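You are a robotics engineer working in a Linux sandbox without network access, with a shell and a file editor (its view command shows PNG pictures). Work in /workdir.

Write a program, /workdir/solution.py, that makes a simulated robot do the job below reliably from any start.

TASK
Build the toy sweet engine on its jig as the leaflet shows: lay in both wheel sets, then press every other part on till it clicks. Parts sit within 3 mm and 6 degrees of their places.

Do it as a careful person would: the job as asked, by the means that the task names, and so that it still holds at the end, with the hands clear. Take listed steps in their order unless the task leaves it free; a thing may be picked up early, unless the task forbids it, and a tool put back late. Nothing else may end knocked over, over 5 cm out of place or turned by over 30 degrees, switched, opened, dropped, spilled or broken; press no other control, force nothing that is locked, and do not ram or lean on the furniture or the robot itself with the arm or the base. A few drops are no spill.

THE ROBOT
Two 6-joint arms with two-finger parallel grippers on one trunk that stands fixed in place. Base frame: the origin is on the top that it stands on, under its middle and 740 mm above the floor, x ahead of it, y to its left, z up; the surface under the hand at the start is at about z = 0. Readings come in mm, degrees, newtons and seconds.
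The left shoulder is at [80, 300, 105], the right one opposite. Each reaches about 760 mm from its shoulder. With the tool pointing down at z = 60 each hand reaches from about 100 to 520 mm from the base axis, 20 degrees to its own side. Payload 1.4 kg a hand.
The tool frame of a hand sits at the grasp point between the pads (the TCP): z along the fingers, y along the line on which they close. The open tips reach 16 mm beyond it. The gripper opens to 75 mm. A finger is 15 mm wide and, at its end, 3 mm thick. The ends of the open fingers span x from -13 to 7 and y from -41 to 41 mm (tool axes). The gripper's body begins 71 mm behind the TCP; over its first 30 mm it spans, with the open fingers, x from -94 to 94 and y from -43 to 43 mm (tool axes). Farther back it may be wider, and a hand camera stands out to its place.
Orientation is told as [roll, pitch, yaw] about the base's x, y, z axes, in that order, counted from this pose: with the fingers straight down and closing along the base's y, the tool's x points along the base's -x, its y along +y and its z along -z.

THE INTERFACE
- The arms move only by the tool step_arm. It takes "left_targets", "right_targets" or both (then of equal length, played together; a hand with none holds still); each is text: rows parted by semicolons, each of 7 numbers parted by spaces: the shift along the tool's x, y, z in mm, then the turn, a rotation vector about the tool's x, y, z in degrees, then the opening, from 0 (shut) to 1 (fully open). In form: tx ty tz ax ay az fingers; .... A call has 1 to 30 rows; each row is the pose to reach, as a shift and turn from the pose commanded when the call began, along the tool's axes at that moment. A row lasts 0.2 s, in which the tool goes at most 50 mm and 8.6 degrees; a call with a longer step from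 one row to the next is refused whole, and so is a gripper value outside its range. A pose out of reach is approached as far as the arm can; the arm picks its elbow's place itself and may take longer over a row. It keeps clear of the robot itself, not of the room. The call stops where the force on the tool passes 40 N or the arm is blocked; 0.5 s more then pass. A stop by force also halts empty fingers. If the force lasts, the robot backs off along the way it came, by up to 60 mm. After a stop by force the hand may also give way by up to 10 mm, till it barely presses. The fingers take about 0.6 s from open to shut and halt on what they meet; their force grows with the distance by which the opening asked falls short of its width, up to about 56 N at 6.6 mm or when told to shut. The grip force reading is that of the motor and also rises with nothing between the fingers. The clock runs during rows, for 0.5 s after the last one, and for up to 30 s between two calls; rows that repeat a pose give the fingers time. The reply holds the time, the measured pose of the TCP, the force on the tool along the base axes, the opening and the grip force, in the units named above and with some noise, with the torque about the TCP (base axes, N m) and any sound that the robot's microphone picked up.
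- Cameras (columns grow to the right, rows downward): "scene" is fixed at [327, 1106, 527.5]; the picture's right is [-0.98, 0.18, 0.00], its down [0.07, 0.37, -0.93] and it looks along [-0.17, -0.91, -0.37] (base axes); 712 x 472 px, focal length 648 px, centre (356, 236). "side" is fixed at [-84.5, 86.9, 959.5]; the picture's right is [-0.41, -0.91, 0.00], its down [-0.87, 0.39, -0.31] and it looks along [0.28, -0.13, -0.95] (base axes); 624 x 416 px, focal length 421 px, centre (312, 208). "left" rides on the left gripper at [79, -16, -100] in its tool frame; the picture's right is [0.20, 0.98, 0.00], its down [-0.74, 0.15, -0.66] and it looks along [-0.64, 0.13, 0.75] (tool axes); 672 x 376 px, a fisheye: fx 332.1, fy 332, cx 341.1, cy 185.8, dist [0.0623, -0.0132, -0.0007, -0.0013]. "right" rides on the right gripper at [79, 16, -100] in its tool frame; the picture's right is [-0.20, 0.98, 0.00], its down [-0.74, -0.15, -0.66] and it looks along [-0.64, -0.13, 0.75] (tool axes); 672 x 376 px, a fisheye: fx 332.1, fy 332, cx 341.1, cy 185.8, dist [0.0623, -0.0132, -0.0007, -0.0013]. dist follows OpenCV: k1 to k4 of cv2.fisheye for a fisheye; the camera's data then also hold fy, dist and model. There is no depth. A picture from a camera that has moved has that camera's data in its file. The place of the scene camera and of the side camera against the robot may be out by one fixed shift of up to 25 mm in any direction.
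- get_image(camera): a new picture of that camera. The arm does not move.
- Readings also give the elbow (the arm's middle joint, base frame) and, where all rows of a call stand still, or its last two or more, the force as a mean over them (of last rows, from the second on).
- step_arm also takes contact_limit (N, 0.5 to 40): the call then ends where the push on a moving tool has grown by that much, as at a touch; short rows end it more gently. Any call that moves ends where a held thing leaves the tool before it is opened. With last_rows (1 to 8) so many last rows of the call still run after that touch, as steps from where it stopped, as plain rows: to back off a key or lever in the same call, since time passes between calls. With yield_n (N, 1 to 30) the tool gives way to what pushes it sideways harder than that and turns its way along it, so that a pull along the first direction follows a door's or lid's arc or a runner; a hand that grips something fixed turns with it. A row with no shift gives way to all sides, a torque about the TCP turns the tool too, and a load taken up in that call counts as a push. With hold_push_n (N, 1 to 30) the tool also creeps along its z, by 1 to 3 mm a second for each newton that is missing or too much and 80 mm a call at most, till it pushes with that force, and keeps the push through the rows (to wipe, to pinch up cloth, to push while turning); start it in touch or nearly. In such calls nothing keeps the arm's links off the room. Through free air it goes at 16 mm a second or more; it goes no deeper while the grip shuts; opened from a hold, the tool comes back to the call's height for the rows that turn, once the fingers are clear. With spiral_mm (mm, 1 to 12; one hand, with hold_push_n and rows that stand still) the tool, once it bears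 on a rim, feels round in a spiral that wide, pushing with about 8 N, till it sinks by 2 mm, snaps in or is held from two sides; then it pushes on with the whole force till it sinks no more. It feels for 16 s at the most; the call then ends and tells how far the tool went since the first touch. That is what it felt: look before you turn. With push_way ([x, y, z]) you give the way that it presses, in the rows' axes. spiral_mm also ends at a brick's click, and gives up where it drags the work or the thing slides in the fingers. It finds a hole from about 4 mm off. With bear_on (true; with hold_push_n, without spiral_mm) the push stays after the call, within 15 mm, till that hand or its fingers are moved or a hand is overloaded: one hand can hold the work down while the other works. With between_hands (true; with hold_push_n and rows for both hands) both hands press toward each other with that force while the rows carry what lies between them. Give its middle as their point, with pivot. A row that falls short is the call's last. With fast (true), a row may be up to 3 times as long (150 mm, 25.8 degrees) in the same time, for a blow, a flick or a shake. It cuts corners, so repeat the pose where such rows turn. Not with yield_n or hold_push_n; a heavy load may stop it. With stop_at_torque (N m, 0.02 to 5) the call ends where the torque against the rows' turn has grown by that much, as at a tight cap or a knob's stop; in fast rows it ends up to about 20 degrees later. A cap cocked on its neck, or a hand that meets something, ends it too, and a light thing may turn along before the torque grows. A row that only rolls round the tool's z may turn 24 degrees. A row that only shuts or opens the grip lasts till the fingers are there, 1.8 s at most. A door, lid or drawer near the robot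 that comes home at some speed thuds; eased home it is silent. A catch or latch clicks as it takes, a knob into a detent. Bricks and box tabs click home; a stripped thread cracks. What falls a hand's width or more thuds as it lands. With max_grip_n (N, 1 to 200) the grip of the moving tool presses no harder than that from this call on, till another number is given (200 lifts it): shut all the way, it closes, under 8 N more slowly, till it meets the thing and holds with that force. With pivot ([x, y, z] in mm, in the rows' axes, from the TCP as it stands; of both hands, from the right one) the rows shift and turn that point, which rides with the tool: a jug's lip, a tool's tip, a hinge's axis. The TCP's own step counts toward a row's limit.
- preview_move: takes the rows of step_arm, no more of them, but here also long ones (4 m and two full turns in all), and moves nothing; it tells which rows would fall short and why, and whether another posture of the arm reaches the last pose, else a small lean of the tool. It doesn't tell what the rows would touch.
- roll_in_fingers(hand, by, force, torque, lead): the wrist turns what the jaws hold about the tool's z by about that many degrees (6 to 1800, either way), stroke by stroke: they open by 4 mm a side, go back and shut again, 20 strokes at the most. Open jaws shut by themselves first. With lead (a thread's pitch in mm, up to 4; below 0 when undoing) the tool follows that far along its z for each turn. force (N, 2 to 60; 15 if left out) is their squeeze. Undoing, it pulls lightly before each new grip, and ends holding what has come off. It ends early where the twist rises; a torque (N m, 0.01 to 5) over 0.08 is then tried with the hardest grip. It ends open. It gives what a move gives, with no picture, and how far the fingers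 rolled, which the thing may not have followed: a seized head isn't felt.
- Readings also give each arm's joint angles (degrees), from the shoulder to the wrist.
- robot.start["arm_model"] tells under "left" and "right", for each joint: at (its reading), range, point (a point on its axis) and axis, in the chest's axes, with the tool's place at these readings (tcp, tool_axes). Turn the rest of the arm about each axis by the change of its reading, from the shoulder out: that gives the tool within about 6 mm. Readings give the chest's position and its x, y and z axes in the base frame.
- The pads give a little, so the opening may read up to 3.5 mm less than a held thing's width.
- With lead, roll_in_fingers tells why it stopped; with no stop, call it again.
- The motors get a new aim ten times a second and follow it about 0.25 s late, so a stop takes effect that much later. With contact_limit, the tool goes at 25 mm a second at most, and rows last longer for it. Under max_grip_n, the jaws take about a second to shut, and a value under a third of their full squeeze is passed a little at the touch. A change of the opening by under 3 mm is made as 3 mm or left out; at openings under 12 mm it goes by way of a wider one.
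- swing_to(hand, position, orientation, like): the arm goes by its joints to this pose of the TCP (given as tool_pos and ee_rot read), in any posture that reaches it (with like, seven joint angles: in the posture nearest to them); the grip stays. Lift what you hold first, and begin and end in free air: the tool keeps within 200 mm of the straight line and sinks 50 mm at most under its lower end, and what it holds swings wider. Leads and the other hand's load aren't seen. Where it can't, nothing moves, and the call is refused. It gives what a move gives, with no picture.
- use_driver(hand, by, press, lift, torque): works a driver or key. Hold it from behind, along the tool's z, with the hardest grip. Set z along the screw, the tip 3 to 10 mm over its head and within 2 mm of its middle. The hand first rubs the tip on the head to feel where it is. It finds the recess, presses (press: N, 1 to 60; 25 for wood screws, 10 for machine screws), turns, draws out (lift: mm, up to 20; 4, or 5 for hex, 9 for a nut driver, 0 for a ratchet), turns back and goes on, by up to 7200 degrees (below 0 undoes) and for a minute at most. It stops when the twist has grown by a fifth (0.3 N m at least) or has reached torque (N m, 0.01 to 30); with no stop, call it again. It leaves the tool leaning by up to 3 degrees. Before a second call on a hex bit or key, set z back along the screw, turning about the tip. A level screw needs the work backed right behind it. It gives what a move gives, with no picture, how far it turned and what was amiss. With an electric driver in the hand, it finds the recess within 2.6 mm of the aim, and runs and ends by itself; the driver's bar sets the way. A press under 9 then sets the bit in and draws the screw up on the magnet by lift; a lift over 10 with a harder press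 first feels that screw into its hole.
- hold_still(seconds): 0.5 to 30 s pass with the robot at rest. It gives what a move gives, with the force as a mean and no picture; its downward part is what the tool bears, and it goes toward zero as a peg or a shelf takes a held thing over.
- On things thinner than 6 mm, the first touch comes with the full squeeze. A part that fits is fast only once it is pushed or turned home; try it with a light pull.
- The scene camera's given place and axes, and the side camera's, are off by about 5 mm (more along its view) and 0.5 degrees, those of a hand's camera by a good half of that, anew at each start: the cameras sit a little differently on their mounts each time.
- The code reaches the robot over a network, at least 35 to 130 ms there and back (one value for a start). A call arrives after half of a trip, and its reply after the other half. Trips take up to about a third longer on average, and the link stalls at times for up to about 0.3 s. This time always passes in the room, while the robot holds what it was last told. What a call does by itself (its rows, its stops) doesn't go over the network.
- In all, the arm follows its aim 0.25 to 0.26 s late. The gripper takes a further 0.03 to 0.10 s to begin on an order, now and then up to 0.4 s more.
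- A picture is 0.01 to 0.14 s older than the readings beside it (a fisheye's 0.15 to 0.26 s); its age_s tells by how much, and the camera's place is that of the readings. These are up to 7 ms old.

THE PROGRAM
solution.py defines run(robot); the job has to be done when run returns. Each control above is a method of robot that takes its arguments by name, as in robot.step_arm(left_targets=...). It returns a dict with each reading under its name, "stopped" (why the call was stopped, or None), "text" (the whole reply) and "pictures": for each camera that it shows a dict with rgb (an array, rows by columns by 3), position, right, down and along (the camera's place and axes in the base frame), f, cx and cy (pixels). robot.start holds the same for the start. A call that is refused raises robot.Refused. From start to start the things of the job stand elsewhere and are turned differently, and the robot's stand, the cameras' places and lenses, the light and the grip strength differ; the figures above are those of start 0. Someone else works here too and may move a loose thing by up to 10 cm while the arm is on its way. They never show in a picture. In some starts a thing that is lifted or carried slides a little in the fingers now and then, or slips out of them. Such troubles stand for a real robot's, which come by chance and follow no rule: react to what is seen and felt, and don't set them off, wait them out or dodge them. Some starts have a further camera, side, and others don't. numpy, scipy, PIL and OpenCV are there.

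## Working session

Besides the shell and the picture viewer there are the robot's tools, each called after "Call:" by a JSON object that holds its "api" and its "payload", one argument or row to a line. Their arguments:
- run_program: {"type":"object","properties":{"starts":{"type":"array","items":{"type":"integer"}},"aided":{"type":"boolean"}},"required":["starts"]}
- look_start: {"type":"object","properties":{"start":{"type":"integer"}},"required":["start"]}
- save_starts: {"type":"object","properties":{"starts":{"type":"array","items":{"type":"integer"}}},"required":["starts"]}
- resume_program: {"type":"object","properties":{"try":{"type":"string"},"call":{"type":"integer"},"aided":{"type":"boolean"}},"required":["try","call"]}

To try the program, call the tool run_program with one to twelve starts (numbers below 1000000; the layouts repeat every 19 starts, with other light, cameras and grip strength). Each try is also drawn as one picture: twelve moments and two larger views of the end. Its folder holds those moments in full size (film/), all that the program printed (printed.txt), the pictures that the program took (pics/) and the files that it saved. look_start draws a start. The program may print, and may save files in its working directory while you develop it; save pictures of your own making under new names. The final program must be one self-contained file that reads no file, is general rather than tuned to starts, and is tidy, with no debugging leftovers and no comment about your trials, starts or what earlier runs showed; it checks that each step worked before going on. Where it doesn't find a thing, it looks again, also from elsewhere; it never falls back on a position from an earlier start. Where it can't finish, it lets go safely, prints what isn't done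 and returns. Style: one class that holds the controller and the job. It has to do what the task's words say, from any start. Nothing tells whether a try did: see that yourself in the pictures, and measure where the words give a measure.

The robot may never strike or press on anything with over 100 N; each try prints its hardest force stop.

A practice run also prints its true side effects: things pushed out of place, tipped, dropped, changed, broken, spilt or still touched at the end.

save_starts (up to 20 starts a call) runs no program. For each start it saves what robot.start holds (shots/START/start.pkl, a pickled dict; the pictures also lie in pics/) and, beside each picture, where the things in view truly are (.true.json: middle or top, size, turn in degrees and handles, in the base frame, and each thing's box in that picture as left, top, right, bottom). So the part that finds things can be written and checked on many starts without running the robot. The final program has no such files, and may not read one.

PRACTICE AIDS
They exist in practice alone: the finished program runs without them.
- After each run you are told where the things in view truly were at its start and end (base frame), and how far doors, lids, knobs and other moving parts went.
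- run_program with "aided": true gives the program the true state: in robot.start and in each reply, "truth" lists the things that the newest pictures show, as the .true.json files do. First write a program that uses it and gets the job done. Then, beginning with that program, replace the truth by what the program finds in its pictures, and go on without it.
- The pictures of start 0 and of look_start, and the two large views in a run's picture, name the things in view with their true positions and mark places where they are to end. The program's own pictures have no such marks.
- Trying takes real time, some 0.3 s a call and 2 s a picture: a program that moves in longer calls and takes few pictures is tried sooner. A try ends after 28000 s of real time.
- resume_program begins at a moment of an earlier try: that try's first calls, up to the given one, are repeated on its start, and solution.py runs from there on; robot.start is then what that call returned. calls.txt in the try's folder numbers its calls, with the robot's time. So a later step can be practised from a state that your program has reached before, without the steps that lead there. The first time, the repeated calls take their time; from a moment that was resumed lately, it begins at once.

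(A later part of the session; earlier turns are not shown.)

Call:
{"api": "run_program", "payload": {
  "starts": [100,101,102,103,104,105,106,107,108,109,110,111]
}}

```text
start 100: the program ran to its end; ended at 1060 s after 766 calls; force stops 0; side effects: none; picture: runs/024_start100/film.png
truly, at the start (base frame, mm): wheel set middle [139.0, 111.0, 14.0], turned -118.0 degrees; wheel set middle [218.0, 205.0, 14.0], turned -65.0 degrees; engine deck middle [417.0, -98.0, 8.0], turned 92.0 degrees; sweet-filled boiler middle [283.0, -83.0, 15.0], turned -17.0 degrees; engine cab middle [249.0, -253.0, 16.0], turned 16.0 degrees; cab roof middle [127.0, -169.0, 7.0], turned 139.0 degrees; coal bunker middle [376.0, 56.0, 11.0], turned 82.0 degrees; engine chimney middle [276.0, -141.0, 9.0], turned 60.0 degrees; steam dome middle [404.0, 211.0, 8.0], turned -127.0 degrees; hopper lid middle [430.0, 350.0, 15.0], turned -90.0 degrees; straw magazine middle [284.0, 311.0, 32.0], turned 0.0 degrees; spill pan middle [295.0, 386.0, 9.0], turned 0.0 degrees; filling nozzle middle [417.0, 465.0, 20.0], turned -90.0 degrees; filling nozzle middle [371.0, 465.0, 20.0], turned -90.0 degrees; filling nozzle middle [325.0, 465.0, 20.0], turned -90.0 degrees; nozzle drying block middle [325.0, 465.0, 12.0], turned 0.0 degrees
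truly, at the end (base frame, mm): wheel set middle [237.0, 81.0, 21.0], turned -89.0 degrees; wheel set middle [238.0, 1.0, 21.0], turned -90.0 degrees; engine deck middle [238.0, 41.0, 36.0], turned -91.0 degrees; sweet-filled boiler middle [238.0, 72.0, 60.0], turned -91.0 degrees; engine cab middle [237.0, 16.0, 63.0], turned -91.0 degrees; cab roof middle [237.0, 16.0, 90.0], turned 89.0 degrees; coal bunker middle [237.0, -15.0, 51.0], turned 89.0 degrees; engine chimney middle [238.0, 93.0, 90.0], turned 176.0 degrees; steam dome middle [238.0, 61.0, 86.0], turned 108.0 degrees; straw magazine middle [284.0, 311.0, 32.0], turned 0.0 degrees; filling nozzle middle [233.0, 466.0, 20.0], turned -90.0 degrees; spill pan middle [295.0, 386.0, 9.0], turned 0.0 degrees; nozzle drying block middle [325.0, 465.0, 12.0], turned 0.0 degrees; hopper lid middle [430.0, 350.0, 15.0], turned -90.0 degrees; engine chassis middle [238.0, 48.0, 24.0], turned -90.0 degrees
boiler: it lies otherwise than planned
roof: the way there is barred
The engine is built.

start 101: the program ran to its end; ended at 867 s after 658 calls; force stops 0; side effects: none; picture: runs/024_start101/film.png
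truly, at the start (base frame, mm): wheel set middle [337.0, 123.0, 14.0], turned -107.0 degrees; wheel set middle [246.0, 221.0, 14.0], turned -86.0 degrees; engine deck middle [379.0, 13.0, 8.0], turned -72.0 degrees; sweet-filled boiler middle [265.0, -194.0, 15.0], turned 21.0 degrees; engine cab middle [266.0, -113.0, 16.0], turned 180.0 degrees; cab roof middle [109.0, 26.0, 7.0], turned 131.0 degrees; coal bunker middle [389.0, -285.0, 11.0], turned -78.0 degrees; engine chimney middle [122.0, -174.0, 9.0], turned -112.0 degrees; steam dome middle [408.0, 183.0, 8.0], turned -125.0 degrees; hopper lid middle [396.0, 343.0, 15.0], turned -85.0 degrees; straw magazine middle [255.0, 290.0, 32.0], turned 5.0 degrees; filling nozzle middle [372.0, 456.0, 20.0], turned -85.0 degrees; spill pan middle [258.0, 365.0, 9.0], turned 5.0 degrees; filling nozzle middle [326.0, 452.0, 20.0], turned -85.0 degrees; filling nozzle middle [280.0, 448.0, 20.0], turned -85.0 degrees; nozzle drying block middle [280.0, 448.0, 12.0], turned 5.0 degrees
truly, at the end (base frame, mm): wheel set middle [230.0, 57.0, 21.0], turned -85.0 degrees; wheel set middle [238.0, -22.0, 21.0], turned 95.0 degrees; engine deck middle [234.0, 17.0, 36.0], turned -85.0 degrees; sweet-filled boiler middle [232.0, 48.0, 60.0], turned -86.0 degrees; engine cab middle [237.0, -8.0, 63.0], turned 95.0 degrees; cab roof middle [237.0, -8.0, 90.0], turned 94.0 degrees; coal bunker middle [239.0, -39.0, 51.0], turned -85.0 degrees; engine chimney middle [230.0, 69.0, 90.0], turned 48.0 degrees; steam dome middle [232.0, 37.0, 86.0], turned 87.0 degrees; straw magazine middle [255.0, 290.0, 32.0], turned 5.0 degrees; filling nozzle middle [235.0, 443.0, 20.0], turned -85.0 degrees; filling nozzle middle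 [189.0, 439.0, 20.0], turned -85.0 degrees; filling nozzle middle [280.0, 448.0, 20.0], turned -85.0 degrees; spill pan middle [258.0, 365.0, 9.0], turned 5.0 degrees; filling nozzle middle [326.0, 452.0, 20.0], turned -85.0 degrees; nozzle drying block middle [280.0, 448.0, 12.0], turned 5.0 degrees
rear wheels: it lies otherwise than planned
The engine is built.

start 102: the program ran to its end; ended at 1105 s after 785 calls; force stops 0; side effects: none; picture: runs/024_start102/film.png
truly, at the start (base frame, mm): wheel set middle [162.0, 235.0, 14.0], turned -106.0 degrees; wheel set middle [420.0, 258.0, 14.0], turned -68.0 degrees; engine deck middle [296.0, -94.0, 8.0], turned 96.0 degrees; sweet-filled boiler middle [144.0, -99.0, 15.0], turned 159.0 degrees; engine cab middle [357.0, 33.0, 16.0], turned -92.0 degrees; cab roof middle [145.0, 10.0, 7.0], turned 83.0 degrees; coal bunker middle [261.0, -203.0, 11.0], turned 121.0 degrees; engine chimney middle [325.0, 161.0, 9.0], turned 70.0 degrees; steam dome middle [150.0, 186.0, 8.0], turned 175.0 degrees; straw magazine middle [328.0, 370.0, 32.0], turned -5.0 degrees; hopper lid middle [476.0, 398.0, 15.0], turned -95.0 degrees; spill pan middle [344.0, 444.0, 9.0], turned -5.0 degrees; filling nozzle middle [426.0, 518.0, 20.0], turned -95.0 degrees; filling nozzle middle [381.0, 521.0, 20.0], turned -95.0 degrees; engine chassis middle [262.0, 112.0, 24.0], turned -95.0 degrees; filling nozzle middle [472.0, 514.0, 20.0], turned -95.0 degrees
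truly, at the end (base frame, mm): wheel set middle [263.0, 145.0, 21.0], turned 86.0 degrees; wheel set middle [258.0, 65.0, 21.0], turned -94.0 degrees; engine deck middle [261.0, 104.0, 36.0], turned -93.0 degrees; sweet-filled boiler middle [263.0, 135.0, 60.0], turned -93.0 degrees; engine cab middle [260.0, 80.0, 63.0], turned -93.0 degrees; cab roof middle [260.0, 80.0, 90.0], turned 88.0 degrees; coal bunker middle [258.0, 49.0, 51.0], turned -93.0 degrees; engine chimney middle [264.0, 156.0, 90.0], turned 77.0 degrees; steam dome middle [262.0, 124.0, 86.0], turned -58.0 degrees; straw magazine middle [328.0, 370.0, 32.0], turned -5.0 degrees; spill pan middle [344.0, 444.0, 9.0], turned -5.0 degrees; filling nozzle middle [335.0, 525.0, 20.0], turned -95.0 degrees; filling nozzle middle [381.0, 521.0, 20.0], turned -95.0 degrees; nozzle drying block middle [381.0, 521.0, 12.0], turned -5.0 degrees; filling nozzle middle [426.0, 518.0, 20.0], turned -95.0 degrees; engine chassis middle [262.0, 111.0, 24.0], turned -94.0 degrees
front wheels: it lies otherwise than planned
roof: it lies otherwise than planned
The engine is built.

start 103: the program ran to its end; ended at 1010 s after 733 calls; force stops 0; side effects: none; picture: runs/024_start103/film.png
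truly, at the start (base frame, mm): wheel set middle [230.0, 135.0, 14.0], turned -69.0 degrees; wheel set middle [361.0, 44.0, 14.0], turned -76.0 degrees; engine deck middle [108.0, -52.0, 8.0], turned 109.0 degrees; sweet-filled boiler middle [334.0, -243.0, 15.0], turned 7.0 degrees; engine cab middle [151.0, 122.0, 16.0], turned -172.0 degrees; cab roof middle [391.0, -357.0, 7.0], turned 131.0 degrees; coal bunker middle [337.0, -121.0, 11.0], turned -133.0 degrees; engine chimney middle [232.0, -245.0, 9.0], turned 121.0 degrees; steam dome middle [121.0, -168.0, 8.0], turned -65.0 degrees; hopper lid middle [414.0, 257.0, 15.0], turned -88.0 degrees; filling nozzle middle [396.0, 371.0, 20.0], turned -88.0 degrees; filling nozzle middle [350.0, 370.0, 20.0], turned -88.0 degrees; filling nozzle middle [304.0, 368.0, 20.0], turned -88.0 degrees; nozzle drying block middle [304.0, 368.0, 12.0], turned 2.0 degrees; spill pan middle [277.0, 287.0, 9.0], turned 2.0 degrees; straw magazine middle [270.0, 211.0, 32.0], turned 2.0 degrees
truly, at the end (base frame, mm): wheel set middle [238.0, -100.0, 21.0], turned -88.0 degrees; wheel set middle [234.0, -20.0, 21.0], turned -88.0 degrees; engine deck middle [236.0, -60.0, 36.0], turned -88.0 degrees; sweet-filled boiler middle [235.0, -29.0, 60.0], turned -88.0 degrees; engine cab middle [237.0, -85.0, 63.0], turned -88.0 degrees; cab roof middle [237.0, -85.0, 90.0], turned -88.0 degrees; coal bunker middle [239.0, -116.0, 51.0], turned 91.0 degrees; engine chimney middle [234.0, -8.0, 90.0], turned 119.0 degrees; steam dome middle [235.0, -40.0, 86.0], turned -84.0 degrees; spill pan middle [277.0, 287.0, 9.0], turned 2.0 degrees; straw magazine middle [270.0, 211.0, 32.0], turned 2.0 degrees; hopper lid middle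 [414.0, 257.0, 15.0], turned -88.0 degrees; powder stirrer middle [385.0, 541.0, 12.0], turned -88.0 degrees; engine chassis middle [236.0, -53.0, 24.0], turned -88.0 degrees
roof: it lies otherwise than planned
The engine is built.

start 104: the program ran to its end; ended at 1150 s after 842 calls; force stops 0; side effects: none; picture: runs/024_start104/film.png
truly, at the start (base frame, mm): wheel set middle [221.0, 199.0, 14.0], turned -82.0 degrees; wheel set middle [311.0, 214.0, 14.0], turned -108.0 degrees; engine deck middle [408.0, 28.0, 8.0], turned 93.0 degrees; sweet-filled boiler middle [249.0, -213.0, 15.0], turned -133.0 degrees; engine cab middle [164.0, -47.0, 16.0], turned 123.0 degrees; cab roof middle [377.0, -91.0, 7.0], turned 81.0 degrees; coal bunker middle [325.0, 89.0, 11.0], turned 67.0 degrees; engine chimney middle [118.0, -147.0, 9.0], turned -2.0 degrees; steam dome middle [164.0, 123.0, 8.0], turned -172.0 degrees; hopper lid middle [421.0, 344.0, 15.0], turned -86.0 degrees; straw magazine middle [279.0, 293.0, 32.0], turned 4.0 degrees; spill pan middle [283.0, 369.0, 9.0], turned 4.0 degrees; filling nozzle middle [399.0, 458.0, 20.0], turned -86.0 degrees; filling nozzle middle [353.0, 454.0, 20.0], turned -86.0 degrees; filling nozzle middle [307.0, 451.0, 20.0], turned -86.0 degrees; nozzle drying block middle [307.0, 451.0, 12.0], turned 4.0 degrees
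truly, at the end (base frame, mm): wheel set middle [253.0, 61.0, 21.0], turned -86.0 degrees; wheel set middle [259.0, -19.0, 21.0], turned -84.0 degrees; engine deck middle [255.0, 21.0, 36.0], turned -86.0 degrees; sweet-filled boiler middle [253.0, 51.0, 60.0], turned -86.0 degrees; engine cab middle [257.0, -4.0, 63.0], turned -85.0 degrees; cab roof middle [257.0, -4.0, 90.0], turned 94.0 degrees; coal bunker middle [259.0, -35.0, 51.0], turned 94.0 degrees; engine chimney middle [251.0, 72.0, 90.0], turned -9.0 degrees; steam dome middle [254.0, 40.0, 86.0], turned 4.0 degrees; straw magazine middle [279.0, 293.0, 32.0], turned 4.0 degrees; filling nozzle middle [215.0, 444.0, 20.0], turned -86.0 degrees; filling nozzle middle [261.0, 447.0, 20.0], turned -86.0 degrees; spill pan middle [283.0, 369.0, 9.0], turned 4.0 degrees; nozzle drying block middle [307.0, 451.0, 12.0], turned 4.0 degrees; filling nozzle middle [353.0, 454.0, 20.0], turned -86.0 degrees; filling nozzle middle [399.0, 458.0, 20.0], turned -86.0 degrees
front wheels: it lies otherwise than planned
roof: it lies otherwise than planned
chimney: the arm is held up
The engine is built.

start 105: the program ran to its end; ended at 852 s after 640 calls; force stops 0; side effects: none; picture: runs/024_start105/film.png
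truly, at the start (base frame, mm): wheel set middle [339.0, 29.0, 14.0], turned -75.0 degrees; wheel set middle [315.0, 151.0, 14.0], turned -68.0 degrees; engine deck middle [123.0, -108.0, 8.0], turned -115.0 degrees; sweet-filled boiler middle [332.0, -126.0, 15.0], turned -178.0 degrees; engine cab middle [254.0, -176.0, 16.0], turned 52.0 degrees; cab roof middle [231.0, -377.0, 7.0], turned -119.0 degrees; coal bunker middle [408.0, -144.0, 11.0], turned 94.0 degrees; engine chimney middle [375.0, -52.0, 9.0], turned 116.0 degrees; steam dome middle [399.0, 206.0, 8.0], turned -153.0 degrees; hopper lid middle [399.0, 320.0, 15.0], turned -83.0 degrees; filling nozzle middle [372.0, 432.0, 20.0], turned -83.0 degrees; straw magazine middle [260.0, 262.0, 32.0], turned 7.0 degrees; filling nozzle middle [326.0, 426.0, 20.0], turned -83.0 degrees; spill pan middle [261.0, 338.0, 9.0], turned 7.0 degrees; filling nozzle middle [281.0, 421.0, 20.0], turned -83.0 degrees; nozzle drying block middle [281.0, 421.0, 12.0], turned 7.0 degrees
truly, at the end (base frame, mm): wheel set middle [244.0, 29.0, 21.0], turned -83.0 degrees; wheel set middle [254.0, -51.0, 21.0], turned -83.0 degrees; engine deck middle [249.0, -12.0, 36.0], turned -83.0 degrees; sweet-filled boiler middle [245.0, 19.0, 60.0], turned -83.0 degrees; engine cab middle [252.0, -36.0, 63.0], turned -83.0 degrees; cab roof middle [252.0, -36.0, 90.0], turned -83.0 degrees; coal bunker middle [256.0, -67.0, 51.0], turned -82.0 degrees; engine chimney middle [243.0, 40.0, 90.0], turned -20.0 degrees; steam dome middle [247.0, 8.0, 86.0], turned 97.0 degrees; filling nozzle middle [235.0, 415.0, 20.0], turned -83.0 degrees; filling nozzle middle [189.0, 409.0, 20.0], turned -83.0 degrees; filling nozzle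 middle [281.0, 421.0, 20.0], turned -83.0 degrees; straw magazine middle [260.0, 262.0, 32.0], turned 7.0 degrees; filling nozzle middle [326.0, 426.0, 20.0], turned -83.0 degrees; spill pan middle [261.0, 338.0, 9.0], turned 7.0 degrees; nozzle drying block middle [281.0, 421.0, 12.0], turned 7.0 degrees
front wheels: it lies otherwise than planned
The engine is built.

start 106: the program ran to its end; ended at 1161 s after 887 calls; force stops 0; side effects: none; picture: runs/024_start106/film.png
truly, at the start (base frame, mm): wheel set middle [157.0, 149.0, 14.0], turned -123.0 degrees; wheel set middle [295.0, 178.0, 14.0], turned -80.0 degrees; engine deck middle [271.0, -169.0, 8.0], turned -4.0 degrees; sweet-filled boiler middle [22.0, -123.0, 15.0], turned 141.0 degrees; engine cab middle [104.0, 35.0, 16.0], turned 74.0 degrees; cab roof middle [333.0, -258.0, 7.0], turned 121.0 degrees; coal bunker middle [257.0, -229.0, 11.0], turned -50.0 degrees; engine chimney middle [237.0, -336.0, 9.0], turned 121.0 degrees; steam dome middle [137.0, -91.0, 8.0], turned 72.0 degrees; spill pan middle [369.0, 312.0, 9.0], turned -10.0 degrees; straw magazine middle [347.0, 240.0, 32.0], turned -10.0 degrees; filling nozzle middle [412.0, 386.0, 20.0], turned -100.0 degrees; filling nozzle middle [458.0, 378.0, 20.0], turned -100.0 degrees; filling nozzle middle [367.0, 394.0, 20.0], turned -100.0 degrees; nozzle drying block middle [412.0, 386.0, 12.0], turned -10.0 degrees; hopper lid middle [497.0, 255.0, 15.0], turned -100.0 degrees
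truly, at the end (base frame, mm): wheel set middle [265.0, 21.0, 21.0], turned 80.0 degrees; wheel set middle [252.0, -57.0, 21.0], turned -100.0 degrees; engine deck middle [257.0, -18.0, 36.0], turned -100.0 degrees; sweet-filled boiler middle [263.0, 12.0, 60.0], turned -101.0 degrees; engine cab middle [253.0, -43.0, 63.0], turned -100.0 degrees; cab roof middle [253.0, -43.0, 90.0], turned 81.0 degrees; coal bunker middle [247.0, -73.0, 51.0], turned 79.0 degrees; engine chimney middle [267.0, 33.0, 90.0], turned 61.0 degrees; steam dome middle [261.0, 2.0, 86.0], turned 116.0 degrees; filling nozzle middle [322.0, 402.0, 20.0], turned -100.0 degrees; filling nozzle middle [367.0, 394.0, 20.0], turned -100.0 degrees; straw magazine middle [347.0, 240.0, 32.0], turned -10.0 degrees; spill pan middle [369.0, 312.0, 9.0], turned -10.0 degrees; filling nozzle middle [412.0, 386.0, 20.0], turned -100.0 degrees; nozzle drying block middle [412.0, 386.0, 12.0], turned -10.0 degrees; filling nozzle middle [458.0, 378.0, 20.0], turned -100.0 degrees
front wheels: it lies otherwise than planned
The engine is built.

start 107: the program ran to its end; ended at 1026 s after 724 calls; force stops 0; side effects: none; picture: runs/024_start107/film.png
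truly, at the start (base frame, mm): wheel set middle [189.0, 221.0, 14.0], turned -83.0 degrees; wheel set middle [371.0, 170.0, 14.0], turned -63.0 degrees; engine deck middle [326.0, -51.0, 8.0], turned -65.0 degrees; sweet-filled boiler middle [133.0, -54.0, 15.0], turned 152.0 degrees; engine cab middle [183.0, -193.0, 16.0], turned -163.0 degrees; cab roof middle [84.0, -141.0, 7.0], turned -146.0 degrees; coal bunker middle [178.0, 166.0, 11.0], turned -16.0 degrees; engine chimney middle [302.0, 176.0, 9.0], turned 11.0 degrees; steam dome middle [372.0, 92.0, 8.0], turned -88.0 degrees; straw magazine middle [331.0, 285.0, 32.0], turned -11.0 degrees; spill pan middle [355.0, 357.0, 9.0], turned -11.0 degrees; hopper lid middle [481.0, 297.0, 15.0], turned -101.0 degrees; filling nozzle middle [445.0, 421.0, 20.0], turned -101.0 degrees; filling nozzle middle [400.0, 430.0, 20.0], turned -101.0 degrees; nozzle drying block middle [400.0, 430.0, 12.0], turned -11.0 degrees; filling nozzle middle [355.0, 438.0, 20.0], turned -101.0 degrees
truly, at the end (base frame, mm): wheel set middle [242.0, 69.0, 21.0], turned -101.0 degrees; wheel set middle [228.0, -10.0, 21.0], turned -101.0 degrees; engine deck middle [236.0, 29.0, 36.0], turned -101.0 degrees; sweet-filled boiler middle [241.0, 59.0, 60.0], turned -101.0 degrees; engine cab middle [231.0, 4.0, 63.0], turned 79.0 degrees; cab roof middle [231.0, 4.0, 90.0], turned -102.0 degrees; coal bunker middle [225.0, -26.0, 51.0], turned -100.0 degrees; engine chimney middle [245.0, 80.0, 90.0], turned 100.0 degrees; steam dome middle [239.0, 49.0, 86.0], turned 88.0 degrees; straw magazine middle [331.0, 285.0, 32.0], turned -11.0 degrees; spill pan middle [355.0, 357.0, 9.0], turned -11.0 degrees; filling nozzle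 middle [400.0, 430.0, 20.0], turned -101.0 degrees; nozzle drying block middle [400.0, 430.0, 12.0], turned -11.0 degrees; filling nozzle middle [445.0, 421.0, 20.0], turned -101.0 degrees; hopper lid middle [481.0, 297.0, 15.0], turned -101.0 degrees; engine chassis middle [237.0, 36.0, 24.0], turned -101.0 degrees
The engine is built.

start 108: the program ran to its end; ended at 1070 s after 764 calls; force stops 0; side effects: none; picture: runs/024_start108/film.png
truly, at the start (base frame, mm): wheel set middle [139.0, -97.0, 14.0], turned -62.0 degrees; wheel set middle [193.0, -4.0, 14.0], turned -48.0 degrees; engine deck middle [329.0, 63.0, 8.0], turned 9.0 degrees; sweet-filled boiler middle [400.0, -415.0, 15.0], turned -92.0 degrees; engine cab middle [108.0, -454.0, 16.0], turned -92.0 degrees; cab roof middle [198.0, -277.0, 7.0], turned 177.0 degrees; coal bunker middle [317.0, -316.0, 11.0], turned 119.0 degrees; engine chimney middle [391.0, -215.0, 9.0], turned -67.0 degrees; steam dome middle [139.0, -214.0, 8.0], turned -37.0 degrees; filling nozzle middle [394.0, 284.0, 20.0], turned -82.0 degrees; filling nozzle middle [348.0, 278.0, 20.0], turned -82.0 degrees; filling nozzle middle [303.0, 271.0, 20.0], turned -82.0 degrees; leaflet middle [524.0, -228.0, 133.0], turned -82.0 degrees; nozzle drying block middle [303.0, 271.0, 12.0], turned 8.0 degrees; hopper lid middle [423.0, 172.0, 15.0], turned -82.0 degrees; filling nozzle middle [257.0, 265.0, 20.0], turned -82.0 degrees
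truly, at the end (base frame, mm): wheel set middle [272.0, -122.0, 21.0], turned -82.0 degrees; wheel set middle [283.0, -201.0, 21.0], turned -82.0 degrees; engine deck middle [278.0, -161.0, 36.0], turned -83.0 degrees; sweet-filled boiler middle [274.0, -131.0, 60.0], turned -83.0 degrees; engine cab middle [281.0, -186.0, 63.0], turned 99.0 degrees; cab roof middle [281.0, -186.0, 90.0], turned -82.0 degrees; coal bunker middle [285.0, -217.0, 51.0], turned 99.0 degrees; engine chimney middle [272.0, -110.0, 90.0], turned 173.0 degrees; steam dome middle [276.0, -141.0, 86.0], turned 49.0 degrees; filling nozzle middle [257.0, 265.0, 20.0], turned -82.0 degrees; filling nozzle middle [212.0, 258.0, 20.0], turned -82.0 degrees; filling nozzle middle [303.0, 271.0, 20.0], turned -82.0 degrees; filling nozzle middle [348.0, 278.0, 20.0], turned -82.0 degrees; nozzle drying block middle [303.0, 271.0, 12.0], turned 8.0 degrees; filling nozzle middle [394.0, 284.0, 20.0], turned -82.0 degrees; spill pan middle [284.0, 188.0, 9.0], turned 8.0 degrees
The engine is built.

start 109: the program ran to its end; ended at 1019 s after 736 calls; force stops 0; side effects: none; picture: runs/024_start109/film.png
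truly, at the start (base frame, mm): wheel set middle [127.0, 163.0, 14.0], turned -85.0 degrees; wheel set middle [266.0, 196.0, 14.0], turned -72.0 degrees; engine deck middle [353.0, 52.0, 8.0], turned 85.0 degrees; sweet-filled boiler middle [110.0, -7.0, 15.0], turned -52.0 degrees; engine cab middle [241.0, -324.0, 16.0], turned 164.0 degrees; cab roof middle [244.0, -229.0, 7.0], turned 102.0 degrees; coal bunker middle [51.0, -128.0, 11.0], turned -11.0 degrees; engine chimney middle [130.0, -165.0, 9.0], turned 2.0 degrees; steam dome middle [369.0, 189.0, 8.0], turned 144.0 degrees; hopper lid middle [418.0, 318.0, 15.0], turned -90.0 degrees; straw magazine middle [273.0, 278.0, 32.0], turned 0.0 degrees; filling nozzle middle [405.0, 433.0, 20.0], turned -90.0 degrees; spill pan middle [283.0, 353.0, 9.0], turned 0.0 degrees; filling nozzle middle [359.0, 433.0, 20.0], turned -90.0 degrees; filling nozzle middle [313.0, 433.0, 20.0], turned -90.0 degrees; nozzle drying block middle [313.0, 433.0, 12.0], turned 0.0 degrees
truly, at the end (base frame, mm): wheel set middle [229.0, 48.0, 21.0], turned -90.0 degrees; wheel set middle [229.0, -32.0, 21.0], turned -90.0 degrees; engine deck middle [229.0, 8.0, 36.0], turned -90.0 degrees; sweet-filled boiler middle [229.0, 39.0, 60.0], turned -90.0 degrees; engine cab middle [229.0, -17.0, 63.0], turned -90.0 degrees; cab roof middle [229.0, -17.0, 90.0], turned 90.0 degrees; coal bunker middle [229.0, -48.0, 51.0], turned -90.0 degrees; engine chimney middle [229.0, 60.0, 90.0], turned -124.0 degrees; steam dome middle [229.0, 28.0, 86.0], turned -84.0 degrees; filling nozzle middle [221.0, 433.0, 20.0], turned -90.0 degrees; filling nozzle middle [267.0, 433.0, 20.0], turned -90.0 degrees; straw magazine middle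 [273.0, 278.0, 32.0], turned 0.0 degrees; filling nozzle middle [313.0, 433.0, 20.0], turned -90.0 degrees; spill pan middle [283.0, 353.0, 9.0], turned 0.0 degrees; nozzle drying block middle [313.0, 433.0, 12.0], turned 0.0 degrees; filling nozzle middle [359.0, 433.0, 20.0], turned -90.0 degrees
deck: it is not where it was
dome: it lies otherwise than planned
The engine is built.

start 110: the program ran to its end; ended at 942 s after 698 calls; force stops 0; side effects: none; picture: runs/024_start110/film.png
truly, at the start (base frame, mm): wheel set middle [363.0, 189.0, 14.0], turned -106.0 degrees; wheel set middle [258.0, 286.0, 14.0], turned -101.0 degrees; engine deck middle [108.0, 118.0, 8.0], turned 171.0 degrees; sweet-filled boiler middle [303.0, -115.0, 15.0], turned -174.0 degrees; engine cab middle [358.0, -38.0, 16.0], turned -143.0 degrees; cab roof middle [202.0, -19.0, 7.0], turned -75.0 degrees; coal bunker middle [363.0, 41.0, 11.0], turned -97.0 degrees; engine chimney middle [155.0, -145.0, 9.0], turned -42.0 degrees; steam dome middle [292.0, -38.0, 8.0], turned -127.0 degrees; straw magazine middle [284.0, 416.0, 32.0], turned 2.0 degrees; hopper lid middle [428.0, 460.0, 15.0], turned -88.0 degrees; engine chassis middle [247.0, 152.0, 24.0], turned -88.0 degrees; spill pan middle [292.0, 491.0, 9.0], turned 2.0 degrees; leaflet middle [558.0, 53.0, 133.0], turned -82.0 degrees; filling nozzle middle [412.0, 575.0, 20.0], turned -88.0 degrees; filling nozzle middle [366.0, 573.0, 20.0], turned -88.0 degrees
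truly, at the end (base frame, mm): wheel set middle [245.0, 185.0, 21.0], turned -89.0 degrees; wheel set middle [247.0, 105.0, 21.0], turned -88.0 degrees; engine deck middle [247.0, 145.0, 36.0], turned -88.0 degrees; sweet-filled boiler middle [246.0, 176.0, 60.0], turned -88.0 degrees; engine cab middle [248.0, 120.0, 63.0], turned -88.0 degrees; cab roof middle [248.0, 120.0, 90.0], turned -88.0 degrees; coal bunker middle [249.0, 89.0, 51.0], turned -88.0 degrees; engine chimney middle [245.0, 197.0, 90.0], turned -54.0 degrees; steam dome middle [246.0, 165.0, 86.0], turned -102.0 degrees; straw magazine middle [284.0, 416.0, 32.0], turned 2.0 degrees; spill pan middle [292.0, 491.0, 9.0], turned 2.0 degrees; engine chassis middle [247.0, 152.0, 24.0], turned -88.0 degrees; filling nozzle middle [228.0, 570.0, 20.0], turned -88.0 degrees; filling nozzle middle [320.0, 572.0, 20.0], turned -88.0 degrees; hopper lid middle [428.0, 460.0, 15.0], turned -88.0 degrees; nozzle drying block middle [320.0, 572.0, 12.0], turned 2.0 degrees
bunker: it lies otherwise than planned
bunker: there is no room to set it down
The engine is built.

start 111: the program ran to its end; ended at 1080 s after 746 calls; force stops 0; side effects: none; picture: runs/024_start111/film.png
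truly, at the start (base frame, mm): wheel set middle [191.0, 198.0, 14.0], turned -115.0 degrees; wheel set middle [331.0, 191.0, 14.0], turned -92.0 degrees; engine deck middle [388.0, 48.0, 8.0], turned -86.0 degrees; sweet-filled boiler middle [107.0, -48.0, 15.0], turned -16.0 degrees; engine cab middle [216.0, -150.0, 16.0], turned -72.0 degrees; cab roof middle [120.0, -180.0, 7.0], turned 49.0 degrees; coal bunker middle [372.0, -137.0, 11.0], turned -55.0 degrees; engine chimney middle [320.0, -74.0, 9.0], turned -46.0 degrees; steam dome middle [270.0, 183.0, 8.0], turned -96.0 degrees; hopper lid middle [404.0, 357.0, 15.0], turned -88.0 degrees; straw magazine middle [261.0, 311.0, 32.0], turned 2.0 degrees; spill pan middle [267.0, 386.0, 9.0], turned 2.0 degrees; filling nozzle middle [386.0, 471.0, 20.0], turned -88.0 degrees; filling nozzle middle [340.0, 469.0, 20.0], turned -88.0 degrees; filling nozzle middle [294.0, 467.0, 20.0], turned -88.0 degrees; nozzle drying block middle [294.0, 467.0, 12.0], turned 2.0 degrees
truly, at the end (base frame, mm): wheel set middle [225.0, 79.0, 21.0], turned -88.0 degrees; wheel set middle [228.0, -1.0, 21.0], turned 92.0 degrees; engine deck middle [227.0, 39.0, 36.0], turned -88.0 degrees; sweet-filled boiler middle [226.0, 70.0, 60.0], turned -89.0 degrees; engine cab middle [228.0, 14.0, 63.0], turned -89.0 degrees; cab roof middle [228.0, 14.0, 90.0], turned 92.0 degrees; coal bunker middle [229.0, -17.0, 51.0], turned 90.0 degrees; engine chimney middle [226.0, 91.0, 90.0], turned 138.0 degrees; steam dome middle [226.0, 59.0, 86.0], turned 52.0 degrees; straw magazine middle [261.0, 311.0, 32.0], turned 2.0 degrees; spill pan middle [267.0, 386.0, 9.0], turned 2.0 degrees; filling nozzle middle [294.0, 467.0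, 20.0], turned -88.0 degrees; nozzle drying block middle [294.0, 467.0, 12.0], turned 2.0 degrees; hopper lid middle [404.0, 357.0, 15.0], turned -88.0 degrees; engine chassis middle [227.0, 46.0, 24.0], turned -87.0 degrees; powder stirrer middle [375.0, 641.0, 12.0], turned -88.0 degrees
The engine is built.
```

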